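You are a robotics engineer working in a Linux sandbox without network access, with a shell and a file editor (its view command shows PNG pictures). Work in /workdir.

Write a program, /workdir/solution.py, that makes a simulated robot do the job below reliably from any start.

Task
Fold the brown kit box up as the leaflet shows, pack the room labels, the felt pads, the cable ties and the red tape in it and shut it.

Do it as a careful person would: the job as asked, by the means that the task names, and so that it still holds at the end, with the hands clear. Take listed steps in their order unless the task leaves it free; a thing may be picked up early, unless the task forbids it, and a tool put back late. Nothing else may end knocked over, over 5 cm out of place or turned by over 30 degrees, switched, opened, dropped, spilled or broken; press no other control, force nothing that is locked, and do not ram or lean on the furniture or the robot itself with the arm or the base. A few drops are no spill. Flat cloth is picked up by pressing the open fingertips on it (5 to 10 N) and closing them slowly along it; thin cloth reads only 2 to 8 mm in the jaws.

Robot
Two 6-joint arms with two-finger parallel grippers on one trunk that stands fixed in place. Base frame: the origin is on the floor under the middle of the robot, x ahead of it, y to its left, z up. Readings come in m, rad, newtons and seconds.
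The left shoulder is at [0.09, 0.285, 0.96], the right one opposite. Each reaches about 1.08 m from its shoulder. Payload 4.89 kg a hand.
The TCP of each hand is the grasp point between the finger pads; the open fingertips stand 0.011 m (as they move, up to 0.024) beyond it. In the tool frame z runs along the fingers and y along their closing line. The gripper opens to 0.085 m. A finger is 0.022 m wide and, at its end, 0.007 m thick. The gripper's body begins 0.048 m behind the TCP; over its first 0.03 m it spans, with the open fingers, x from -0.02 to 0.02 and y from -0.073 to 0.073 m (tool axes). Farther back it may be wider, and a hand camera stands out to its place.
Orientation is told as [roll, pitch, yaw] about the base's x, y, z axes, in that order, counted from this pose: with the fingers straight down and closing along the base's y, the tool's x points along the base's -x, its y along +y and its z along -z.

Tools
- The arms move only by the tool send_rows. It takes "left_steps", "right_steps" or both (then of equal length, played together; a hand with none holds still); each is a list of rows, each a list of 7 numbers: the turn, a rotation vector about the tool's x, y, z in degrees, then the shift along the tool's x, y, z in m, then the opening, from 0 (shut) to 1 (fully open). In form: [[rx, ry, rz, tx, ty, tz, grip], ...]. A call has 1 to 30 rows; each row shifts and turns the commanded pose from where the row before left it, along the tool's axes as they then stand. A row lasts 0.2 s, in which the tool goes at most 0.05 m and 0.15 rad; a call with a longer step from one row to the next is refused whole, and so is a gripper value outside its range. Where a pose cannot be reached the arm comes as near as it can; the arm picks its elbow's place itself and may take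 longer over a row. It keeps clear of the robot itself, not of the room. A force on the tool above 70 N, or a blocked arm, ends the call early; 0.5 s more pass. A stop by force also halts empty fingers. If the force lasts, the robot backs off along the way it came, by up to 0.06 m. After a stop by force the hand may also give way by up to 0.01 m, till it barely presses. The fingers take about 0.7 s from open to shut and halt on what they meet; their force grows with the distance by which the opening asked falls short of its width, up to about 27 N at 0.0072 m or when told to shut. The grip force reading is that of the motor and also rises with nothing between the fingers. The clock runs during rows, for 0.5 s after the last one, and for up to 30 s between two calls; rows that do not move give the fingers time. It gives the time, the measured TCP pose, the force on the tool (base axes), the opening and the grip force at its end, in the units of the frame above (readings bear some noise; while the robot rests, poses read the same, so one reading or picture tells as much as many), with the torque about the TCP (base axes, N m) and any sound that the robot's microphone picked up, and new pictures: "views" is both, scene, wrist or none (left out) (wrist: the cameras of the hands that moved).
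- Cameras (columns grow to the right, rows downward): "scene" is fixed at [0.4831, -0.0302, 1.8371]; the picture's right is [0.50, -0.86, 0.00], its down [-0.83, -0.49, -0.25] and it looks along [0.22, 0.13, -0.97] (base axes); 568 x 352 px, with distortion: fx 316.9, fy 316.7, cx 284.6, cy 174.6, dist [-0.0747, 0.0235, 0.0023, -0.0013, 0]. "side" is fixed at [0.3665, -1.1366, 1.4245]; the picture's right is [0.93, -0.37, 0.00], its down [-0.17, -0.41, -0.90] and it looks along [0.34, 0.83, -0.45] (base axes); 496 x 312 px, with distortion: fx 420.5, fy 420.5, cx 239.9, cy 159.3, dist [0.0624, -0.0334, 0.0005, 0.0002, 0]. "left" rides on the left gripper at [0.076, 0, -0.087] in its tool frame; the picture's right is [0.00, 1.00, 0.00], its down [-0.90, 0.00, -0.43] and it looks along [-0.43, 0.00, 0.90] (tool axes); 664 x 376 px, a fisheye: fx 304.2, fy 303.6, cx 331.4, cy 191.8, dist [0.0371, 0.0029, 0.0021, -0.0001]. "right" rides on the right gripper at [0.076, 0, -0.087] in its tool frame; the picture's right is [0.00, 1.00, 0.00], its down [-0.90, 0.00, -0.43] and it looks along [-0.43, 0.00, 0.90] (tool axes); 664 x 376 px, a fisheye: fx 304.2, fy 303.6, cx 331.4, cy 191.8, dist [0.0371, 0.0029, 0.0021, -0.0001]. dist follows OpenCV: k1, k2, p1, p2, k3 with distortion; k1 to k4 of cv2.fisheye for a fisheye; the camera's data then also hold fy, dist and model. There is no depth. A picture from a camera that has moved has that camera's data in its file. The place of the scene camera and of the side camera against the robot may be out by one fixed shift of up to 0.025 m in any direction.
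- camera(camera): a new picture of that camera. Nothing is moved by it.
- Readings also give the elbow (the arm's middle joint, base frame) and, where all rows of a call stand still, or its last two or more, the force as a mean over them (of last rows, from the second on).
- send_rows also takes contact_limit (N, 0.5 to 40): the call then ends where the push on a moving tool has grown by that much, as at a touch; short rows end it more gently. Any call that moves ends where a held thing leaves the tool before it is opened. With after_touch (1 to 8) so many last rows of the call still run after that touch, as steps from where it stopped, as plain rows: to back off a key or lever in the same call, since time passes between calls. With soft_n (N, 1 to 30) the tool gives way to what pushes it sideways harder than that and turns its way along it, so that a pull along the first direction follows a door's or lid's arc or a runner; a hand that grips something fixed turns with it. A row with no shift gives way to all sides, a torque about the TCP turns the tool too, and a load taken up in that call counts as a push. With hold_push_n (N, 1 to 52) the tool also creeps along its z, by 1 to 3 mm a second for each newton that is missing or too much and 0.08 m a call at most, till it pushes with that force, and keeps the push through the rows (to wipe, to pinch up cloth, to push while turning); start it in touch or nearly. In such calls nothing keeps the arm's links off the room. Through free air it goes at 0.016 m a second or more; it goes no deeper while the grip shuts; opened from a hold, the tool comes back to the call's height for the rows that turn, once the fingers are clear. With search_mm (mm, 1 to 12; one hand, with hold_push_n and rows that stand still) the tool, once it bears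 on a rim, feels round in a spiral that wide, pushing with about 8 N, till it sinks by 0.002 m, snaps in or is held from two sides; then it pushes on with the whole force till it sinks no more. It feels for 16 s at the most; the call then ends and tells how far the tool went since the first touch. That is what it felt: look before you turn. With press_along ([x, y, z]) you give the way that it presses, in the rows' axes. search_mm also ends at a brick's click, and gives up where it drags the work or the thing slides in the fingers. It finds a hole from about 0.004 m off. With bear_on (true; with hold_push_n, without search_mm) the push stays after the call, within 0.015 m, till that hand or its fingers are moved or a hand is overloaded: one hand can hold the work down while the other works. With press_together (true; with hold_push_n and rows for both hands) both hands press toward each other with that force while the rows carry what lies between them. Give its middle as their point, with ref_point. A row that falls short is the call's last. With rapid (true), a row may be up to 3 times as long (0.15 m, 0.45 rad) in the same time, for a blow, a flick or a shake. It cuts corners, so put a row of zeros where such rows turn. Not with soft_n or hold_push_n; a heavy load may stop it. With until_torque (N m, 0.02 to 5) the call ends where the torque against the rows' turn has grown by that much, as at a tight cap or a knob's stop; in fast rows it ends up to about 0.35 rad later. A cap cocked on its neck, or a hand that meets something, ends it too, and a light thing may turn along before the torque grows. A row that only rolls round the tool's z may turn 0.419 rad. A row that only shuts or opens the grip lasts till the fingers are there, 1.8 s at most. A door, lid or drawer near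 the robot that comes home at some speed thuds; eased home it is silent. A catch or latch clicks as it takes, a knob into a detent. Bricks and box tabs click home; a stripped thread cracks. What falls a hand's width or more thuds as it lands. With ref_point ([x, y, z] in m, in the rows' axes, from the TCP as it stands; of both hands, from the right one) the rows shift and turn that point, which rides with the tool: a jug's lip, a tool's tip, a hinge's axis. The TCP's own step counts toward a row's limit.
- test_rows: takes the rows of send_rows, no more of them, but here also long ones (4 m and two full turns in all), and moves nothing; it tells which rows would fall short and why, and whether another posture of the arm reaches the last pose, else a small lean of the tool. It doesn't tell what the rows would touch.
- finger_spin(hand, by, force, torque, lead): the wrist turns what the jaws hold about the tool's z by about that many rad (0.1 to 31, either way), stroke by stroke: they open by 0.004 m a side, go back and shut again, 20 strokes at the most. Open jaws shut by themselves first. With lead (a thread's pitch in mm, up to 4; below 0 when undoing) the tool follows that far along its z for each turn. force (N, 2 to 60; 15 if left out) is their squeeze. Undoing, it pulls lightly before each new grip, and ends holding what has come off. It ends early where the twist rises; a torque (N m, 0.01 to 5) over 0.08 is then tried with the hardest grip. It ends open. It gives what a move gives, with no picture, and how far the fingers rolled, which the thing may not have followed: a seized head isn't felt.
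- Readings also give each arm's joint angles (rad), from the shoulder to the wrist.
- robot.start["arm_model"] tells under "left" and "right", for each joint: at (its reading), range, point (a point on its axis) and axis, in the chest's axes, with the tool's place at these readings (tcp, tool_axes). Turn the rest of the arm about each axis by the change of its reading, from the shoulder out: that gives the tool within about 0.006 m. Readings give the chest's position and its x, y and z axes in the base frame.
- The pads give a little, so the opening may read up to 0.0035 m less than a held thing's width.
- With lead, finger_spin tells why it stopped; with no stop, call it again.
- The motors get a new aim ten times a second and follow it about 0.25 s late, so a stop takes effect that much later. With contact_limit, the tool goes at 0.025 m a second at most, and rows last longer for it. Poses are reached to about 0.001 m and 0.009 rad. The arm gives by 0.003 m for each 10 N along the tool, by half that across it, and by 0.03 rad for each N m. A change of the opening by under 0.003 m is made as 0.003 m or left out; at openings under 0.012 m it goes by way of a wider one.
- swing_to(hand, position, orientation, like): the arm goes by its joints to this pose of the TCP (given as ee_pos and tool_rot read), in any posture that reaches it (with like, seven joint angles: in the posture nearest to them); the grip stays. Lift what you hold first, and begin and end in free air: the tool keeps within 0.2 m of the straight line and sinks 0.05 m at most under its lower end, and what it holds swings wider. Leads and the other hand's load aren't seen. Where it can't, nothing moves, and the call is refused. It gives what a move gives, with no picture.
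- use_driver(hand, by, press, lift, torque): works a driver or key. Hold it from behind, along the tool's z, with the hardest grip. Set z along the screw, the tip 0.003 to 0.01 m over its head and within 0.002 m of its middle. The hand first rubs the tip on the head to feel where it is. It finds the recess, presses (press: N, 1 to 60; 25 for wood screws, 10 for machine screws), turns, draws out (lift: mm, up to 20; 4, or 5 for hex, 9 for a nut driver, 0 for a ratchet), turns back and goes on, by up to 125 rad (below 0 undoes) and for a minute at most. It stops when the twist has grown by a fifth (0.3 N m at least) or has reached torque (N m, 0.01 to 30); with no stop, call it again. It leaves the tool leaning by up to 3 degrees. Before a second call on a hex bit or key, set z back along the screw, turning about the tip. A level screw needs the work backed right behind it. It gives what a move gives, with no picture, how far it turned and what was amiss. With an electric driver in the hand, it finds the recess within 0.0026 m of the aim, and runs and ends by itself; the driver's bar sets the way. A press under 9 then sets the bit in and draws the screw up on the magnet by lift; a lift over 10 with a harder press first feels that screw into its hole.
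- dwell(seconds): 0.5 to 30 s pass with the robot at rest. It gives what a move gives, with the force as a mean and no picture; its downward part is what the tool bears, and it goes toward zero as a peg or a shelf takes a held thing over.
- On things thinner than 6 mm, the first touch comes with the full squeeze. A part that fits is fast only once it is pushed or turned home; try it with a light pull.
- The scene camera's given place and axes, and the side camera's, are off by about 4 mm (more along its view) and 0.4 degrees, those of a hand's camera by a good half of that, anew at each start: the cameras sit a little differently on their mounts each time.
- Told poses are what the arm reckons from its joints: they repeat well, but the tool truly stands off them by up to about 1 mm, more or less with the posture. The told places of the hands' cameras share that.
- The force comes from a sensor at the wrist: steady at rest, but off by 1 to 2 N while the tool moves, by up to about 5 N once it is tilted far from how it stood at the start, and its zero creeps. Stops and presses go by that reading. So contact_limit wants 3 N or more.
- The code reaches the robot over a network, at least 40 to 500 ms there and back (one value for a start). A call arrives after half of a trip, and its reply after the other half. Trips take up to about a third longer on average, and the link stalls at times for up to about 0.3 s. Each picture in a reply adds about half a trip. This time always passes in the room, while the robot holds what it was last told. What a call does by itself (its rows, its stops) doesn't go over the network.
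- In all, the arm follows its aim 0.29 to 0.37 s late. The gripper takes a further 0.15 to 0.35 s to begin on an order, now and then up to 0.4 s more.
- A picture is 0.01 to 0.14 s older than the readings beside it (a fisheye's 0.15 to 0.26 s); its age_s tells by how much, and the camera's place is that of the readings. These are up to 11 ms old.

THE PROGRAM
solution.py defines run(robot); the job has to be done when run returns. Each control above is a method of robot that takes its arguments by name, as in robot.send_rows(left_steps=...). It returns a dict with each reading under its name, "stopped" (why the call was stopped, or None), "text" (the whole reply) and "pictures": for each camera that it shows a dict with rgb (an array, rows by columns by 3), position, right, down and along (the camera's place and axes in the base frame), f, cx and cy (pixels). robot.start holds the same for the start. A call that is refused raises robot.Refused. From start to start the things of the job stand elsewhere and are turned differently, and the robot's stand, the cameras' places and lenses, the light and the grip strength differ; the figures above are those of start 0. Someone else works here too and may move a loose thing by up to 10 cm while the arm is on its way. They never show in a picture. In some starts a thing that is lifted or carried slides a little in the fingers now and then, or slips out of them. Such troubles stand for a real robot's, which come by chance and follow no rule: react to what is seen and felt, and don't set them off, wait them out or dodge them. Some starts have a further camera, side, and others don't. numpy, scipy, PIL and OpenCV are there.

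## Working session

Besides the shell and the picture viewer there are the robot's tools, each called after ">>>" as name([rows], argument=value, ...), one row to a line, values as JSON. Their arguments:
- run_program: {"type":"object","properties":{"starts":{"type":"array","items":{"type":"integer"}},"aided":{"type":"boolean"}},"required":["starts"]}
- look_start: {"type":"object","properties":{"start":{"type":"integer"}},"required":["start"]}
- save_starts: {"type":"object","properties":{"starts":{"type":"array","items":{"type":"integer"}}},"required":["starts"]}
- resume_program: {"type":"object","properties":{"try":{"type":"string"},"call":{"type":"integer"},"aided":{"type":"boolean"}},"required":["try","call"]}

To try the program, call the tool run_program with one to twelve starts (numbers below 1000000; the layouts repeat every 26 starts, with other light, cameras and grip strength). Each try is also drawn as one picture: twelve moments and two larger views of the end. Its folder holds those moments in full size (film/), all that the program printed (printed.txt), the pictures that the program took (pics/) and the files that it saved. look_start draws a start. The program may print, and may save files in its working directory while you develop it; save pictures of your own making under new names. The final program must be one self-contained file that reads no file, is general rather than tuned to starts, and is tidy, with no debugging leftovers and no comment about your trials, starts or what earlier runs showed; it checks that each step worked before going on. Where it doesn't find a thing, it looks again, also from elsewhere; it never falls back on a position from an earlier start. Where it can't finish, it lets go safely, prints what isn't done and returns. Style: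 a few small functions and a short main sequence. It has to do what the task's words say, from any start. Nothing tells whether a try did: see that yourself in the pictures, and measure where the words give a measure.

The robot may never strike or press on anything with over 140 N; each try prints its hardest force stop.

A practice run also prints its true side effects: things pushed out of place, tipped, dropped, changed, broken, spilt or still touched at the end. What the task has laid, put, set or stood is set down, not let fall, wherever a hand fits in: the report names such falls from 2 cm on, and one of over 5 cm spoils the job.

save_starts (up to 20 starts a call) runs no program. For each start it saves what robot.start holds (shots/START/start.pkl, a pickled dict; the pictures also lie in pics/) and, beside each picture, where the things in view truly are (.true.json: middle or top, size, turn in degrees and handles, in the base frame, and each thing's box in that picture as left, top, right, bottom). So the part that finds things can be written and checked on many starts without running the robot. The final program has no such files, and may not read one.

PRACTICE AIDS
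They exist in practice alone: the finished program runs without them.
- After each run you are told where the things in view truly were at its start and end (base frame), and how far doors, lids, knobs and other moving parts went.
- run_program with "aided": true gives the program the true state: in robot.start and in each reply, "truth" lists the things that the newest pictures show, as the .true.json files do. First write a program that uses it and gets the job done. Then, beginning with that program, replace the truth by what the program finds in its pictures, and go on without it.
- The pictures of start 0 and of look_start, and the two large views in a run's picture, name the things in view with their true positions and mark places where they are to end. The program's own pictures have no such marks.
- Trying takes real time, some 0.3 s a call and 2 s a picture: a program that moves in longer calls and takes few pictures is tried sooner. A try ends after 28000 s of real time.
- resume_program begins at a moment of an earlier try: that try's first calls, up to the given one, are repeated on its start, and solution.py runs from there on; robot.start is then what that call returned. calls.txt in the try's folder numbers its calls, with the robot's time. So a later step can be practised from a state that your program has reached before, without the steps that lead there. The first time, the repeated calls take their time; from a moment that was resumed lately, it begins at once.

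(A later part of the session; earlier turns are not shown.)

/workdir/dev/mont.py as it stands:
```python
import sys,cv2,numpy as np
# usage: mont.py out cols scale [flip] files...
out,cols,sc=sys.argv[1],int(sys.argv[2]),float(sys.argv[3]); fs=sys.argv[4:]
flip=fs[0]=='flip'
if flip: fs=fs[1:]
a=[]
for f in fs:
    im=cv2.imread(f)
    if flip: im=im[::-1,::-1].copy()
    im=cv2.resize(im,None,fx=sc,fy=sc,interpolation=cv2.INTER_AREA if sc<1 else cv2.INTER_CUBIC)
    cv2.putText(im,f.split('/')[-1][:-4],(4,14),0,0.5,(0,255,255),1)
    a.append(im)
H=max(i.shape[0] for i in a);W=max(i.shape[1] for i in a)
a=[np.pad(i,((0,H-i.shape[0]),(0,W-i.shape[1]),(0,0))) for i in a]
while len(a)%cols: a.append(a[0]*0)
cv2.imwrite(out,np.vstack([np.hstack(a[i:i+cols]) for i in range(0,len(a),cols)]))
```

View /workdir/view/a.png

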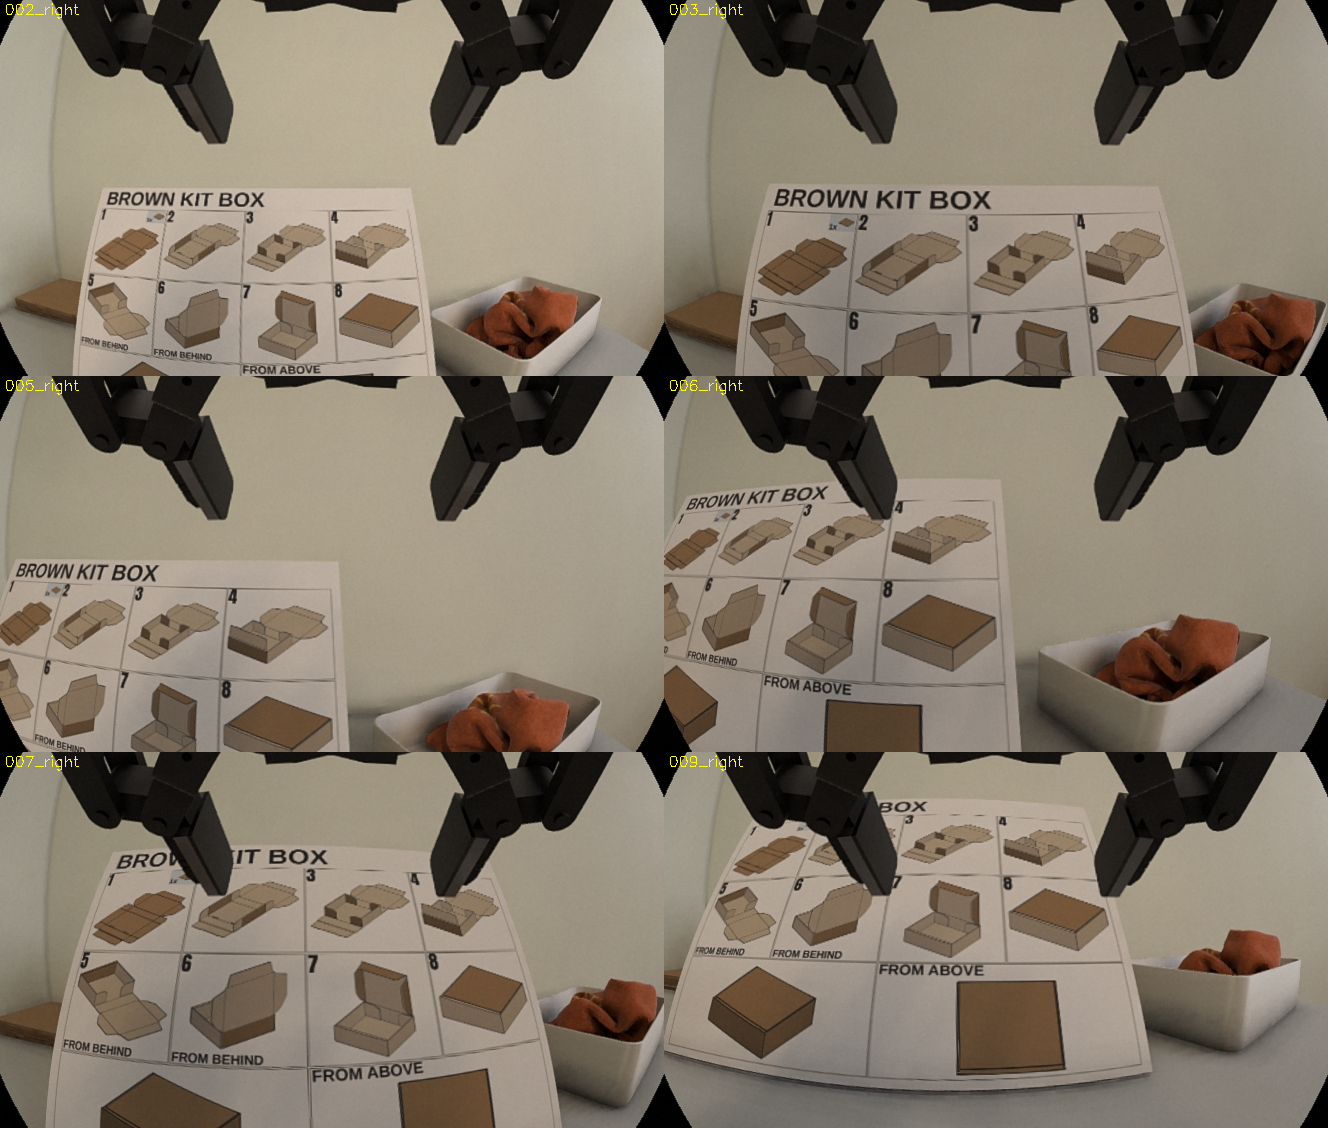

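```bash
cd /workdir/runs/004_start0/pics; python3 -c "
import cv2,numpy as np
a=cv2.imread('003_right.png')[::-1,::-1][205:305,80:510]
b=cv2.imread('007_right.png')[::-1,::-1][195:315,60:540]
cv2.imwrite('/workdir/view/a.png',np.vstack([cv2.resize(a,(1600,372),interpolation=cv2.INTER_CUBIC),cv2.resize(b,(1600,400),interpolation=cv2.INTER_CUBIC)]))
"
```

```text
(no output)
```

View /workdir/view/a.png

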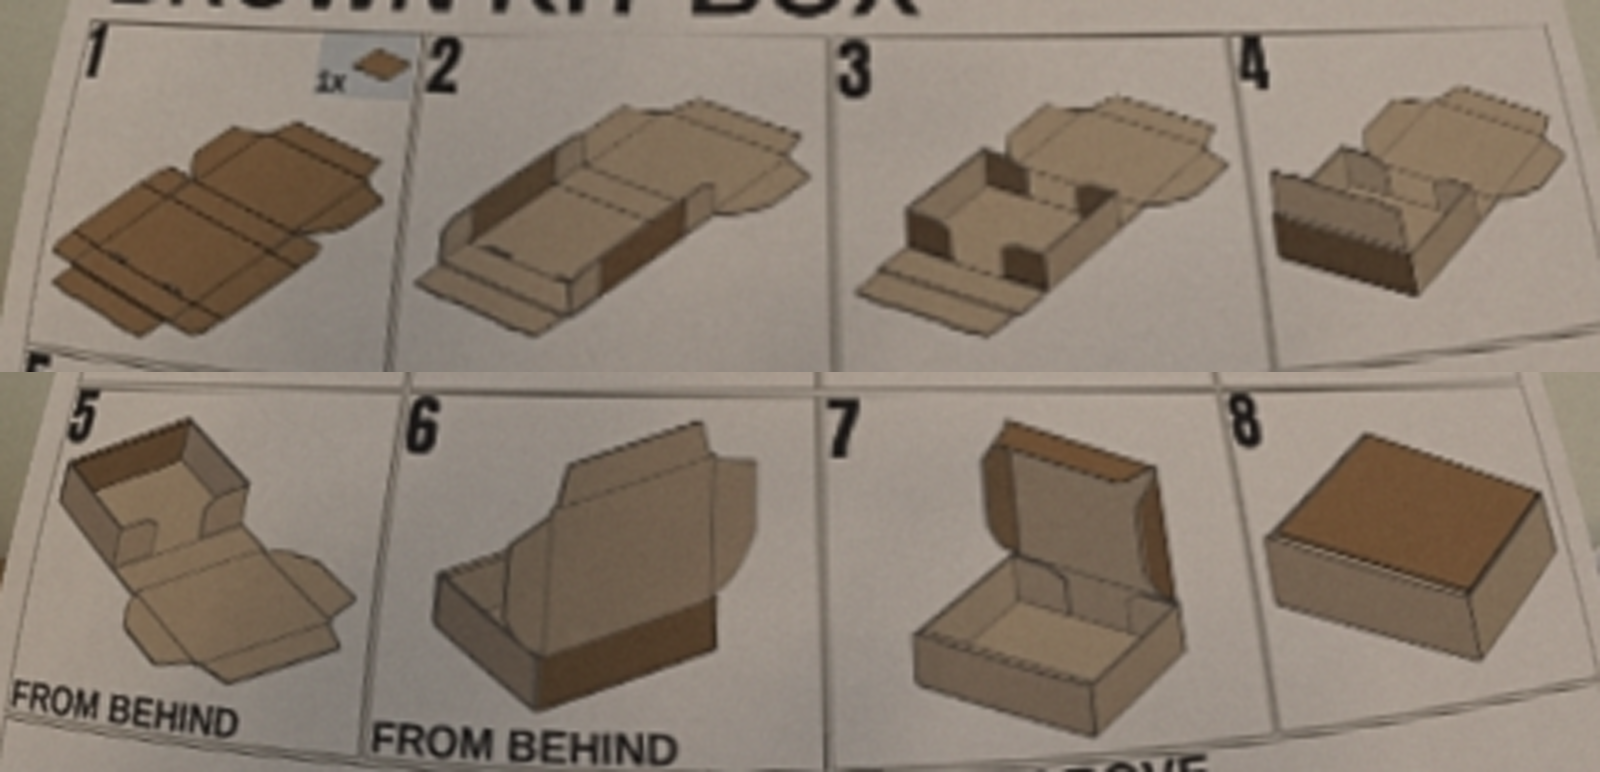

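```bash
cd /workdir/dev; cat > cam.py <<'EOF'
def project(c, P):
    P = np.asarray(P, float) - np.asarray(c['position'])
    x, y, z = P @ np.asarray(c['right']), P @ np.asarray(c['down']), P @ np.asarray(c['along'])
    k = c['dist']
    if c['model'] == 'fisheye':
        r = np.hypot(x, y) + 1e-12; t = np.arctan2(r, z); t2 = t*t
        s = t*(1+t2*(k[0]+t2*(k[1]+t2*(k[2]+t2*k[3]))))/r
        u, v = x*s, y*s
    else:
        z = np.maximum(z, 1e-3); x, y = x/z, y/z; r2 = x*x+y*y
        s = 1+r2*(k[0]+r2*(k[1]+r2*k[4]))
        u = x*s+2*k[2]*x*y+k[3]*(r2+2*x*x); v = y*s+k[2]*(r2+2*y*y)+2*k[3]*x*y
    return np.stack([c['f']*u+c['cx'], c['fy']*v+c['cy']], -1)
EOF
cat > o1.py <<'EOF'
import numpy as np, cv2, json
exec(open('cam.py').read())
def load(p):
    c=json.load(open(p+'.json')); c['rgb']=cv2.imread(p+'.png'); return c
yaw=np.radians(151.6); o=np.array([0.7725,-0.065])
ex=np.array([np.cos(yaw),np.sin(yaw)]); ey=np.array([-ex[1],ex[0]])
s=0.0004
X,Y=np.meshgrid(np.arange(-0.17,0.17,s),np.arange(-0.23,0.37,s),indexing='ij')
P=np.concatenate([o+X[...,None]*ex+Y[...,None]*ey,np.full(X.shape+(1,),0.743)],-1)
ims=[]
for n in (6,7):
    c=load(f'../runs/003_start0/pics/00{n}_right'); uv=project(c,P).astype(np.float32)
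    ims.append(cv2.remap(c['rgb'],uv[...,0],uv[...,1],cv2.INTER_CUBIC))
im=np.where((Y>0.1)[...,None],ims[0],ims[1]); im=np.clip(im*1.4,0,255).astype(np.uint8)
for x in np.arange(-0.15,0.16,0.05):
    for y in np.arange(-0.2,0.36,0.05):
        cv2.drawMarker(im,(int(round((y+0.23)/s)),int(round((x+0.17)/s))),(255,0,0),0,7)
cv2.imwrite('../view/a.png',im)
EOF
python3 o1.py
python3 - <<'EOF'
import json,numpy as np,collections
D=collections.defaultdict(list)
for i in range(26):
    T={}
    for c in ['scene','left','right','side']:
        for t in json.load(open(f'/workdir/shots/{i}/pics/000_{c}.true.json'))['things']: T[t['name']]=t
    b=T['brown kit box']; a=np.radians(b['yaw']); R=np.array([[np.cos(a),-np.sin(a),0],[np.sin(a),np.cos(a),0],[0,0,1]])
    for n,t in T.items():
        if 'pivot' in t:
            D[n].append(np.r_[(np.array(t['pivot'])-b['centre'])@R,(np.array(t['centre'])-b['centre'])@R])
for n,v in D.items(): print(n,len(v),np.round(np.mean(v,0)*1000,1))
EOF
```

```text
brown kit box right back ear 25 [124.8  83.1   0.  124.1 112.6   0. ]
brown kit box right lid wing 21 [ 92.4 223.2   0.  113.7 226.7   0. ]
brown kit box right side 25 [ 9.650e+01  0.000e+00  0.000e+00  1.241e+02 -1.000e-01  0.000e+00]
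brown kit box right front ear 24 [ 124.7  -83.3    0.   124.  -112.5    0. ]
brown kit box back wall 23 [ 1.000e-01  8.670e+01  0.000e+00 -0.000e+00  1.143e+02  0.000e+00]
brown kit box lid 17 [1.000e-01 1.417e+02 0.000e+00 2.000e-01 2.231e+02 0.000e+00]
brown kit box front wall 17 [ 0.000e+00 -8.650e+01  0.000e+00  1.000e-01 -1.143e+02  0.000e+00]
brown kit box lid flap 9 [2.000e-01 3.045e+02 0.000e+00 2.000e-01 3.275e+02 0.000e+00]
brown kit box wall top 10 [ 1.000e-01 -1.415e+02  0.000e+00  2.000e-01 -1.450e+02  0.000e+00]
brown kit box inner wall 10 [ 1.000e-01 -1.483e+02  0.000e+00  1.000e-01 -1.756e+02  0.000e+00]
brown kit box left side 2 [-9.710e+01 -1.000e-01  0.000e+00 -1.242e+02 -4.000e-01  0.000e+00]
brown kit box left front ear 3 [-124.9  -83.5    0.  -123.7 -113.1    0. ]
brown kit box left back ear 7 [-124.8   83.2    0.  -124.   112.6    0. ]
brown kit box left lid wing 4 [ -91.7  223.7    0.  -113.   227.1    0. ]
```

View /workdir/view/a.png

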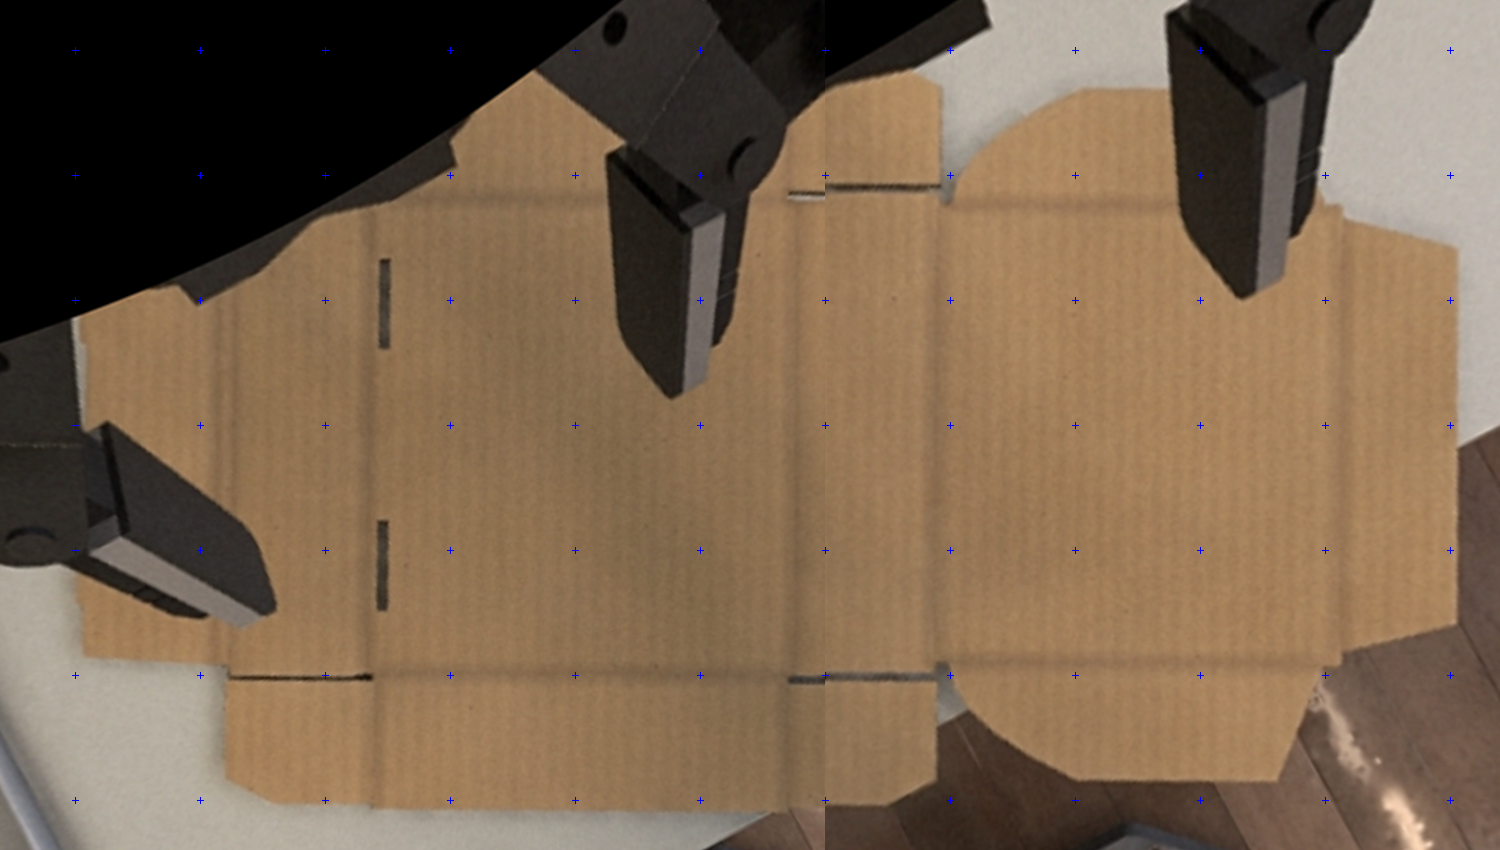

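```bash
cd /workdir/dev; cat > lib1.py <<'EOF'
import numpy as np, cv2, json, pickle
from scipy.spatial.transform import Rotation as Rot
np.set_printoptions(precision=4, suppress=True, linewidth=200)
R0 = np.diag([-1.0, 1.0, -1.0])
def rpy2R(rpy): return Rot.from_euler('xyz', rpy).as_matrix() @ R0
def R2rpy(R): return Rot.from_matrix(R @ R0.T).as_euler('xyz')
def rot(ax, deg): 
    ax = np.array(ax, float); return Rot.from_rotvec(ax/np.linalg.norm(ax)*np.radians(deg)).as_matrix()
def axes(z, x):
    z = np.array(z, float); z /= np.linalg.norm(z); x = np.array(x, float); x -= z*(x@z); x /= np.linalg.norm(x)
    return np.column_stack([x, np.cross(z, x), z])
class Bot:
    def __init__(s, robot):
        s.r = robot; s.last = robot.start; s.T = {}
        s.grip = {h: min(1.0, robot.start[h+'_gripper_width']/0.085) for h in ('left','right')}
        s.cmd = {h: s.meas(h) for h in ('left','right')}
        s.note(robot.start)
    def note(s, r):
        for t in r.get('truth') or []: s.T[t['name'].replace('brown kit box ','')] = t
    def meas(s, h): return np.array(s.last[h+'_ee_pos']), rpy2R(s.last[h+'_tool_rot'])
    def rows(s, h, way, v=0.045, w=0.14):
        p, R = s.cmd[h]; out = []
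        for (q, Q, g) in way:
            q = p if q is None else np.array(q, float); Q = R if Q is None else Q
            g = s.grip[h] if g is None else g
            rv = Rot.from_matrix(R.T @ Q).as_rotvec()
            n = max(1, int(np.ceil(max(np.linalg.norm(q-p)/v, np.linalg.norm(rv)/w))))
            d = (q-p)/n
            for i in range(n):
                out.append([*np.degrees(rv/n), *(R.T @ d), g])
                R = R @ Rot.from_rotvec(rv/n).as_matrix()
            p = q; s.grip[h] = g
        s.cmd[h] = (p, R)
        return [[float(x) for x in r] for r in out]
    def go(s, h, way, v=0.045, w=0.14, sync=False, **kw):
        rows = s.rows(h, way, v, w)
        views = kw.pop('views', 'none')
        for i in range(0, len(rows), 30):
            s.last = s.r.send_rows(**{h+'_steps': rows[i:i+30]}, views=views if i+30 >= len(rows) else 'none', **kw)
            s.note(s.last)
            if s.last['stopped']: sync = True; break
        if sync: s.cmd[h] = s.meas(h)
        return s.last
    def look(s, *cams):
        for c in cams: s.note(s.r.camera(camera=c))
    def ang(s): return {k: t['now'] for k, t in s.T.items() if 'now' in t and abs(t['now']) > 0.5}
    def box(s):
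        t = s.T['brown kit box']; return np.array(t['centre'][:2]+[0.74]), rot([0,0,1], t['yaw'])
    def say(s, tag, h):
        r = s.last; t = s.T['brown kit box']
        print(tag, 'p', np.array(r[h+'_ee_pos']), 'cmd', s.cmd[h][0], 'F', r[h+'_force'], 'w', r[h+'_gripper_width'], r['stopped'], t['centre'], t['yaw'], t['tilt'], s.ang())
EOF
cat > e2.py <<'EOF'
def run(robot):
    b = Bot(robot); o, B = b.box()
    W = lambda x,y,z: o + B @ np.array([x,y,z])/1000
    RL = axes([0.3,-0.3,-1], [-1,1,0])
    b.go('left', [(W(30,-40,120), RL, 0.0), (W(30,-40,40), None, None)])
    r = b.go('left', [(W(30,-40,15), None, None)], v=0.003, contact_limit=4); b.say('touch', 'left'); print(r['text'])
    r = b.go('left', [(None,None,None)]*5, hold_push_n=15, bear_on=True, sync=True); b.say('bear', 'left')
    RR = axes([0,0,-1], B @ [0,1,0])
    b.go('right', [(W(170,30,120), RR, 0.0), (W(170,30,40), None, None)])
    r = b.go('right', [(W(170,30,15), None, None)], v=0.003, contact_limit=4); b.say('touch', 'right')
    p = b.cmd['right'][0]
    for dz in (0.0005,0.0005,0.0005):
        p = p + [0,0,dz]; b.go('right', [(p,None,None),(p,None,None),(p,None,None)]); b.say('up', 'right')
    r = b.go('right', [(p + B @ [-0.02,0,0], None, None)], v=0.002, contact_limit=4, views='both'); b.say('edge', 'right')
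    p0 = b.cmd['right'][0]
    for a in (4,8,12,16,20,25,30,40,50,60):
        A = np.radians(a)
        b.go('right', [(p0 + B @ [-0.0555*(1-np.cos(A))-0.0005,0,0.0555*np.sin(A)], None, None)]+[(None,None,None)]*2, v=0.003, views='scene'); b.say(f'a{a}', 'right')
    b.go('right', [(b.cmd['right'][0] + B @ [0.05,0,0], None, None)], v=0.01, views='both'); b.say('free', 'right')
    b.r.dwell(seconds=10); b.look('scene'); b.say('later', 'right')
EOF
cat lib1.py e2.py > ../solution.py
```

```text
(no output)
```

>>> run_program(starts=[1], aided=true)

```text
start 1: the program ran to its end; ended at 52 s after 22 calls; force stops 0; side effects: sundries box is still touched; picture: runs/005_start1/film.png
truly, at the start (base frame, m): brown kit box middle [0.831, 0.005, 0.741], turned 179.0 degrees; room labels middle [0.89, 0.394, 0.753], turned -89.0 degrees; brown kit box inside top [0.831, 0.004, 0.743], turned 179.0 degrees; felt pads middle [0.821, 0.341, 0.754], turned -97.0 degrees; cable ties middle [0.694, 0.386, 0.753], turned -90.0 degrees; red tape middle [0.762, 0.408, 0.753], turned -92.0 degrees; brown kit box right back ear middle [0.706, -0.106, 0.741], turned to 0.0 degrees (shut 90.0, open 0.0); brown kit box right side middle [0.707, 0.007, 0.741], turned to 0.0 degrees (shut 90.0, open 0.0); brown kit box right lid wing middle [0.715, -0.22, 0.741], turned to 0.0 degrees (shut 90.0, open 0.0); brown kit box right front ear middle [0.708, 0.119, 0.741], turned to -0.0 degrees (shut 90.0, open 0.0); brown kit box back wall middle [0.83, -0.109, 0.741], turned to -0.0 degrees (shut 90.0, open 0.0); brown kit box lid middle [0.828, -0.218, 0.741], turned to 0.0 degrees (shut 90.0, open 0.0); brown kit box front wall middle [0.832, 0.12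, 0.741], turned to -0.0 degrees (shut 90.0, open 0.0); brown kit box lid flap middle [0.827, -0.322, 0.741], turned to 0.0 degrees (shut 90.0, open 0.0); brown kit box wall top middle [0.832, 0.151, 0.741], turned to -0.0 degrees (shut 90.0, open 0.0)
truly, at the end (base frame, m): brown kit box middle [0.833, 0.004, 0.741], turned 179.0 degrees; room labels middle [0.89, 0.394, 0.753], turned -89.0 degrees; brown kit box inside top [0.833, 0.002, 0.743], turned 179.0 degrees; felt pads middle [0.821, 0.341, 0.754], turned -97.0 degrees; cable ties middle [0.694, 0.386, 0.753], turned -90.0 degrees; red tape middle [0.762, 0.408, 0.753], turned -92.0 degrees; brown kit box front wall middle [0.835, 0.118, 0.741], turned to 0.0 degrees (shut 90.0, open 0.0); brown kit box right side middle [0.709, 0.006, 0.741], turned to 0.0 degrees (shut 90.0, open 0.0); brown kit box wall top middle [0.835, 0.149, 0.742], turned to -0.0 degrees (shut 90.0, open 0.0); brown kit box right front ear middle [0.711, 0.118, 0.742], turned to 0.0 degrees (shut 90.0, open 0.0); brown kit box right back ear middle [0.708, -0.107, 0.742], turned to 0.0 degrees (shut 90.0, open 0.0); brown kit box inner wall middle [0.835, 0.18, 0.742], turned to -0.0 degrees (shut 90.0, open 0.0); brown kit box back wall middle [0.832, -0.11, 0.741], turned to 0.0 degrees (shut 90.0, open 0.0); brown kit box left side middle [0.957, 0.002, 0.742], turned to 0.0 degrees (shut 90.0, open 0.0); brown kit box left front ear middle [0.959, 0.115, 0.742], turned to 0.0 degrees (shut 90.0, open 0.0); brown kit box left back ear middle [0.956, -0.11, 0.742], turned to 0.0 degrees (shut 90.0, open 0.0)
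truly, parts that move: brown kit box right back ear turns from 90 (shut) to 0 (open) degrees: 0 at the start, 0 to 0 on the way, 0 at the end; brown kit box right side turns from 90 (shut) to 0 (open) degrees: 0 at the start, 0 to 0 on the way, 0 at the end; brown kit box right lid wing turns from 90 (shut) to 0 (open) degrees: 0 at the start, 0 to 0 on the way, 0 at the end; brown kit box right front ear turns from 90 (shut) to 0 (open) degrees: -0 at the start, -0 to -0 on the way, 0 at the end; brown kit box back wall turns from 90 (shut) to 0 (open) degrees: -0 at the start, -0 to -0 on the way, 0 at the end; brown kit box lid turns from 90 (shut) to 0 (open) degrees: 0 at the start, 0 to 0 on the way, 0 at the end; brown kit box front wall turns from 90 (shut) to 0 (open) degrees: -0 at the start, -0 to -0 on the way, 0 at the end; brown kit box lid flap turns from 90 (shut) to 0 (open) degrees: 0 at the start, 0 to 0 on the way, 0 at the end
.4] w 0.0 None [0.832, 0.004, 0.741] 179.0 0 {}
touch p [ 0.6598 -0.0218  0.7637] cmd [ 0.6598 -0.0218  0.7637] F [0.3, -0.2, 0.1] w 0.0 stopped in row 8 (right hand): the force on the tool changed by as much as was asked; the commanded pose now lies on the row's line, as far along as the tool got [0.833, 0.004, 0.741] 179.0 0 {}
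up p [ 0.6603 -0.021   0.7646] cmd [ 0.6598 -0.0218  0.7642] F [0.6, -0.5, 0.0] w 0.0 None [0.833, 0.004, 0.741] 179.0 0 {}
up p [ 0.6603 -0.021   0.7646] cmd [ 0.6598 -0.0218  0.7647] F [0.4, -0.2, 0.0] w 0.0 None [0.833, 0.004, 0.741] 179.0 0 {}
up p [ 0.6602 -0.0216  0.7651] cmd [ 0.6598 -0.0218  0.7652] F [0.3, -0.4, -0.3] w 0.0 None [0.833, 0.004, 0.741] 179.0 0 {}
edge p [ 0.6772 -0.0216  0.7669] cmd [ 0.6772 -0.0216  0.7669] F [0.8, 0.2, 2.1] w 0.0 stopped in row 11 (right hand): the force on the tool changed by as much as was asked; the commanded pose now lies on the row's line, as far along as the tool got [0.833, 0.004, 0.741] 179.0 0 {}
a4 p [ 0.6775 -0.0217  0.7692] cmd [ 0.6778 -0.0216  0.7708] F [-0.2, -0.2, -0.3] w 0.0 None [0.833, 0.004, 0.741] 179.0 0 {}
a8 p [ 0.6773 -0.0213  0.773 ] cmd [ 0.6782 -0.0216  0.7746] F [0.2, 0.0, -0.4] w 0.0 None [0.833, 0.004, 0.741] 179.0 0 {}
a12 p [ 0.6783 -0.0216  0.7769] cmd [ 0.6789 -0.0216  0.7784] F [0.1, 0.0, -0.4] w 0.0 None [0.833, 0.004, 0.741] 179.0 0 {}
a16 p [ 0.6792 -0.0211  0.7805] cmd [ 0.6798 -0.0216  0.7822] F [0.3, -0.7, -0.5] w 0.0 None [0.833, 0.004, 0.741] 179.0 0 {}
a20 p [ 0.6806 -0.0217  0.7838] cmd [ 0.681  -0.0217  0.7859] F [-0.2, -0.2, 0.1] w 0.0 None [0.833, 0.004, 0.741] 179.0 0 {}
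a25 p [ 0.682  -0.0217  0.7883] cmd [ 0.6829 -0.0217  0.7904] F [-0.4, -0.3, -0.5] w 0.0 None [0.833, 0.004, 0.741] 179.0 0 {}
a30 p [ 0.6841 -0.0218  0.7927] cmd [ 0.6851 -0.0217  0.7947] F [-0.2, -0.1, 0.0] w 0.0 None [0.833, 0.004, 0.741] 179.0 0 {}
a40 p [ 0.6899 -0.0217  0.801 ] cmd [ 0.6907 -0.0218  0.8026] F [-0.5, 0.5, -0.2] w 0.0 None [0.833, 0.004, 0.741] 179.0 0 {}
a50 p [ 0.6967 -0.0216  0.8073] cmd [ 0.6975 -0.022   0.8094] F [0.2, 0.4, 0.2] w 0.0 None [0.833, 0.004, 0.741] 179.0 0 {}
a60 p [ 0.7054 -0.0223  0.813 ] cmd [ 0.7054 -0.0221  0.815 ] F [-0.1, -0.1, -0.1] w 0.0 None [0.833, 0.004, 0.741] 179.0 0 {}
free p [ 0.6547 -0.0214  0.8129] cmd [ 0.6555 -0.0212  0.815 ] F [0.5, -0.2, -0.2] w 0.0 None [0.833, 0.004, 0.741] 179.0 0 {}
later p [ 0.6547 -0.0214  0.8129] cmd [ 0.6555 -0.0212  0.815 ] F [0.5, -0.2, -0.2] w 0.0 None [0.833, 0.004, 0.741] 179.0 0 {}
```

```bash
cd /workdir/runs; cat $(ls -d * | tail -1)/printed.txt
```

```text
touch p [0.8022 0.0455 0.7693] cmd [0.8022 0.0455 0.7693] F [1.1, -0.5, 0.7] w 0.0 stopped in row 7 (left hand): the force on the tool changed by as much as was asked; the commanded pose now lies on the row's line, as far along as the tool got [0.831, 0.005, 0.741] 179.0 0 {}
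clock: 5.7
left_ee_pos: [0.8022, 0.0455, 0.7693]
left_tool_rot: [-0.002, -0.403, -0.782]
left_force: [1.1, -0.5, 0.7]
left_moment: [0.08, 0.14, -0.03]
left_gripper_width: 0.0
left_finger_force: 31.4
left_joint angles: [0.246, 0.927, 0.0, 1.36, 2.639, 1.368, -0.501]
left_elbow: [0.3879, 0.331, 1.2148]
right_ee_pos: [0.5528, -0.0934, 0.9802]
right_tool_rot: [0.0, 0.0, -0.002]
right_force: [0.1, -0.2, 0.0]
right_moment: [0.03, 0.01, 0.0]
right_gripper_width: 0.0851
right_finger_force: 0.2
right_joint angles: [0.358, 0.269, 0.0, 1.688, 1.957, 1.571, 0.358]
right_elbow: [0.1631, -0.3739, 1.37]
left joints allow a turn about the tool's z of: [2.443, -3.491]
chest position: [0.0, 0.0, 0.9602]
chest axes: [[1.0, 0.0, 0.0], [0.0, 1.0, 0.0], [0.0, 0.0, 1.0]]
stopped in row 7 (left hand): the force on the tool changed by as much as was asked; the commanded pose now lies on the row's line, as far along as the tool got
bear p [0.8037 0.0443 0.7689] cmd [0.8037 0.0443 0.7689] F [-4.0, 2.8, 13.4] w 0.0 None [0.832, 0.004, 0.741] 179.0 0 {}
touch p [ 0.6598 -0.0218  0.7637] cmd [ 0.6598 -0.0218  0.7637] F [0.3, -0.2, 0.1] w 0.0 stopped in row 8 (right hand): the force on the tool changed by as much as was asked; the commanded pose now lies on the row's line, as far along as the tool got [0.833, 0.004, 0.741] 179.0 0 {}
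up p [ 0.6603 -0.021   0.7646] cmd [ 0.6598 -0.0218  0.7642] F [0.6, -0.5, 0.0] w 0.0 None [0.833, 0.004, 0.741] 179.0 0 {}
up p [ 0.6603 -0.021   0.7646] cmd [ 0.6598 -0.0218  0.7647] F [0.4, -0.2, 0.0] w 0.0 None [0.833, 0.004, 0.741] 179.0 0 {}
up p [ 0.6602 -0.0216  0.7651] cmd [ 0.6598 -0.0218  0.7652] F [0.3, -0.4, -0.3] w 0.0 None [0.833, 0.004, 0.741] 179.0 0 {}
edge p [ 0.6772 -0.0216  0.7669] cmd [ 0.6772 -0.0216  0.7669] F [0.8, 0.2, 2.1] w 0.0 stopped in row 11 (right hand): the force on the tool changed by as much as was asked; the commanded pose now lies on the row's line, as far along as the tool got [0.833, 0.004, 0.741] 179.0 0 {}
a4 p [ 0.6775 -0.0217  0.7692] cmd [ 0.6778 -0.0216  0.7708] F [-0.2, -0.2, -0.3] w 0.0 None [0.833, 0.004, 0.741] 179.0 0 {}
a8 p [ 0.6773 -0.0213  0.773 ] cmd [ 0.6782 -0.0216  0.7746] F [0.2, 0.0, -0.4] w 0.0 None [0.833, 0.004, 0.741] 179.0 0 {}
a12 p [ 0.6783 -0.0216  0.7769] cmd [ 0.6789 -0.0216  0.7784] F [0.1, 0.0, -0.4] w 0.0 None [0.833, 0.004, 0.741] 179.0 0 {}
a16 p [ 0.6792 -0.0211  0.7805] cmd [ 0.6798 -0.0216  0.7822] F [0.3, -0.7, -0.5] w 0.0 None [0.833, 0.004, 0.741] 179.0 0 {}
a20 p [ 0.6806 -0.0217  0.7838] cmd [ 0.681  -0.0217  0.7859] F [-0.2, -0.2, 0.1] w 0.0 None [0.833, 0.004, 0.741] 179.0 0 {}
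a25 p [ 0.682  -0.0217  0.7883] cmd [ 0.6829 -0.0217  0.7904] F [-0.4, -0.3, -0.5] w 0.0 None [0.833, 0.004, 0.741] 179.0 0 {}
a30 p [ 0.6841 -0.0218  0.7927] cmd [ 0.6851 -0.0217  0.7947] F [-0.2, -0.1, 0.0] w 0.0 None [0.833, 0.004, 0.741] 179.0 0 {}
a40 p [ 0.6899 -0.0217  0.801 ] cmd [ 0.6907 -0.0218  0.8026] F [-0.5, 0.5, -0.2] w 0.0 None [0.833, 0.004, 0.741] 179.0 0 {}
a50 p [ 0.6967 -0.0216  0.8073] cmd [ 0.6975 -0.022   0.8094] F [0.2, 0.4, 0.2] w 0.0 None [0.833, 0.004, 0.741] 179.0 0 {}
a60 p [ 0.7054 -0.0223  0.813 ] cmd [ 0.7054 -0.0221  0.815 ] F [-0.1, -0.1, -0.1] w 0.0 None [0.833, 0.004, 0.741] 179.0 0 {}
free p [ 0.6547 -0.0214  0.8129] cmd [ 0.6555 -0.0212  0.815 ] F [0.5, -0.2, -0.2] w 0.0 None [0.833, 0.004, 0.741] 179.0 0 {}
later p [ 0.6547 -0.0214  0.8129] cmd [ 0.6555 -0.0212  0.815 ] F [0.5, -0.2, -0.2] w 0.0 None [0.833, 0.004, 0.741] 179.0 0 {}
```

```bash
cd /workdir/runs/005_start1; ls pics film | tr '\n' ' '; python3 /workdir/dev/mont.py /workdir/view/a.png 2 1 $(ls pics/*_right.png | tail -2) $(ls film/*.png | sed -n '5p;7p')
```

```text
film: 00_0s.png 01_11s.png 02_16s.png 03_23s.png 04_26s.png 05_28s.png 06_31s.png 07_33s.png 08_37s.png 09_41s.png 10_52s.png 11_52s.png  pics: 000_left.json 000_left.png 000_right.json 000_right.png 000_scene.json 000_scene.png 000_side.json 000_side.png 012_right.json 012_right.png 012_scene.json 012_scene.png 013_scene.json 013_scene.png 014_scene.json 014_scene.png 015_scene.json 015_scene.png 016_scene.json 016_scene.png 017_scene.json 017_scene.png 018_scene.json 018_scene.png 019_scene.json 019_scene.png 020_scene.json 020_scene.png 021_scene.json 021_scene.png 022_scene.json 022_scene.png 023_right.json 023_right.png 023_scene.json 023_scene.png 026_scene.json 026_scene.png 
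```

View /workdir/view/a.png

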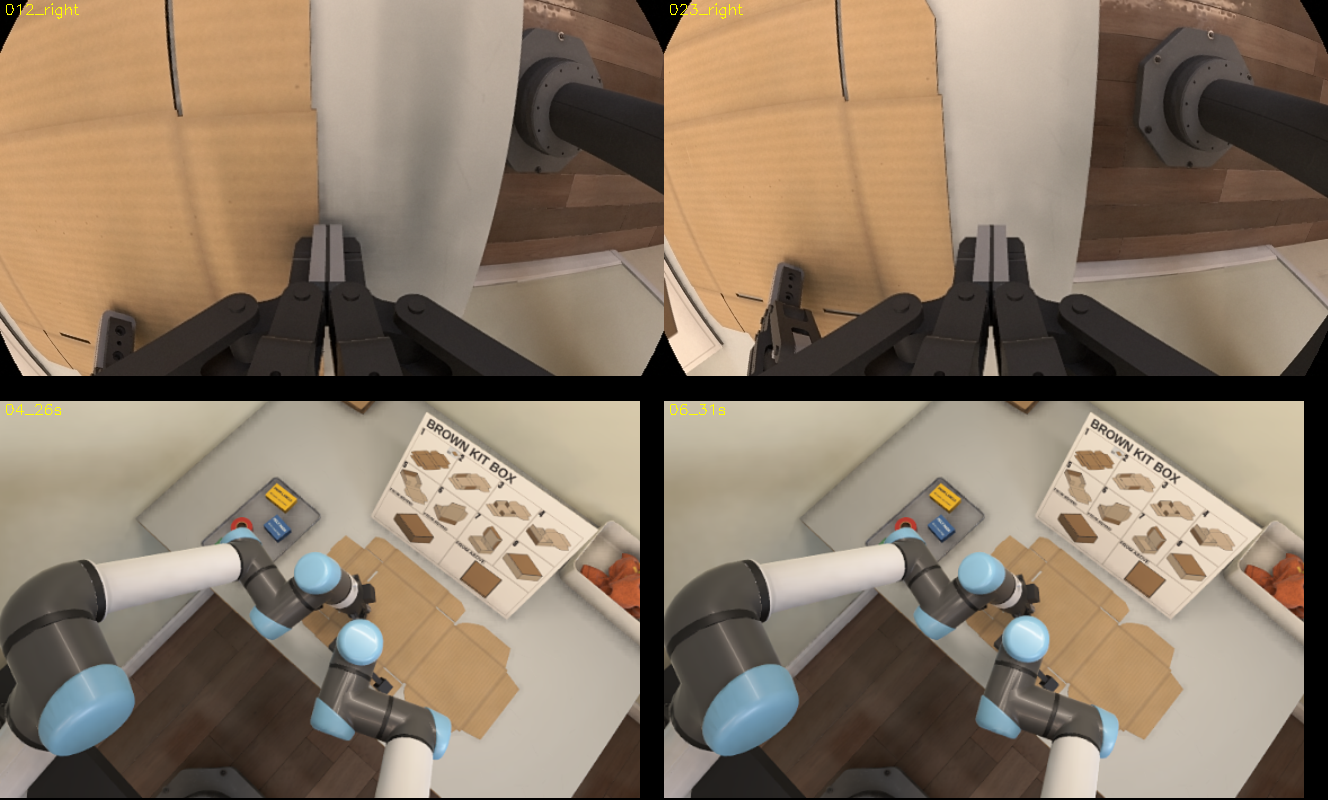

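```bash
cd /workdir/dev; cat > e2.py <<'EOF'
def run(robot):
    b = Bot(robot); o, B = b.box()
    W = lambda x,y,z: o + B @ np.array([x,y,z])/1000
    mode = {831:'back', 803:'side', 765:'pad'}[int(round(o[0]*1000))]
    RL = axes([0.3,-0.3,-1], [-1,1,0])
    b.go('left', [(W(0,-40,120), RL, 0.0), (W(0,-40,40), None, None)])
    r = b.go('left', [(W(0,-40,15), None, None)], v=0.003, contact_limit=4)
    r = b.go('left', [(None,None,None)]*5, hold_push_n=25, bear_on=True, sync=True, views='scene'); b.say('bear', 'left')
    o, B = b.box()
    if mode == 'back': RR = axes([0,0,-1], B @ [0,1,0]); g = 0; x0 = 152+7+5; z = 24
    if mode == 'side': RR = axes([0,0,-1], B @ [1,0,0]); g = 0; x0 = 152+11+5; z = 24
    if mode == 'pad': RR = axes(B @ [-0.15,0,-1], B @ [0,1,0]); g = 1; x0 = 152-40+5; z = 18
    b.go('right', [(W(x0,50,120), RR, g), (W(x0,50,z+10), None, None)])
    r = b.go('right', [(W(x0,50,z-10), None, None)], v=0.002, contact_limit=4); b.say('touch', 'right')
    p = b.cmd['right'][0] + [0,0,-0.0005]
    for k in range(10):
        p = p + B @ [-0.001,0,0]; r = b.go('right', [(p,None,None),(p,None,None),(p,None,None)]); b.say('in', 'right')
        if np.hypot(*r['right_force'][:2]) > 8: break
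    p0 = b.cmd['right'][0]
    for a in (3,6,10,15,20,30,45,60):
        A = np.radians(a)
        b.go('right', [(p0 + B @ [-0.0555*(1-np.cos(A)),0,0.0555*np.sin(A)], None, None)]+[(None,None,None)]*2, v=0.003, views='wrist'); b.say(f'a{a}', 'right')
    b.go('right', [(b.cmd['right'][0] + B @ [0.03,0,0], None, None)], v=0.01, views='both'); b.say('free', 'right')
    b.r.dwell(seconds=10); b.look('scene'); b.say('later', 'right')
EOF
cat lib1.py e2.py > ../solution.py
```

```text
(no output)
```

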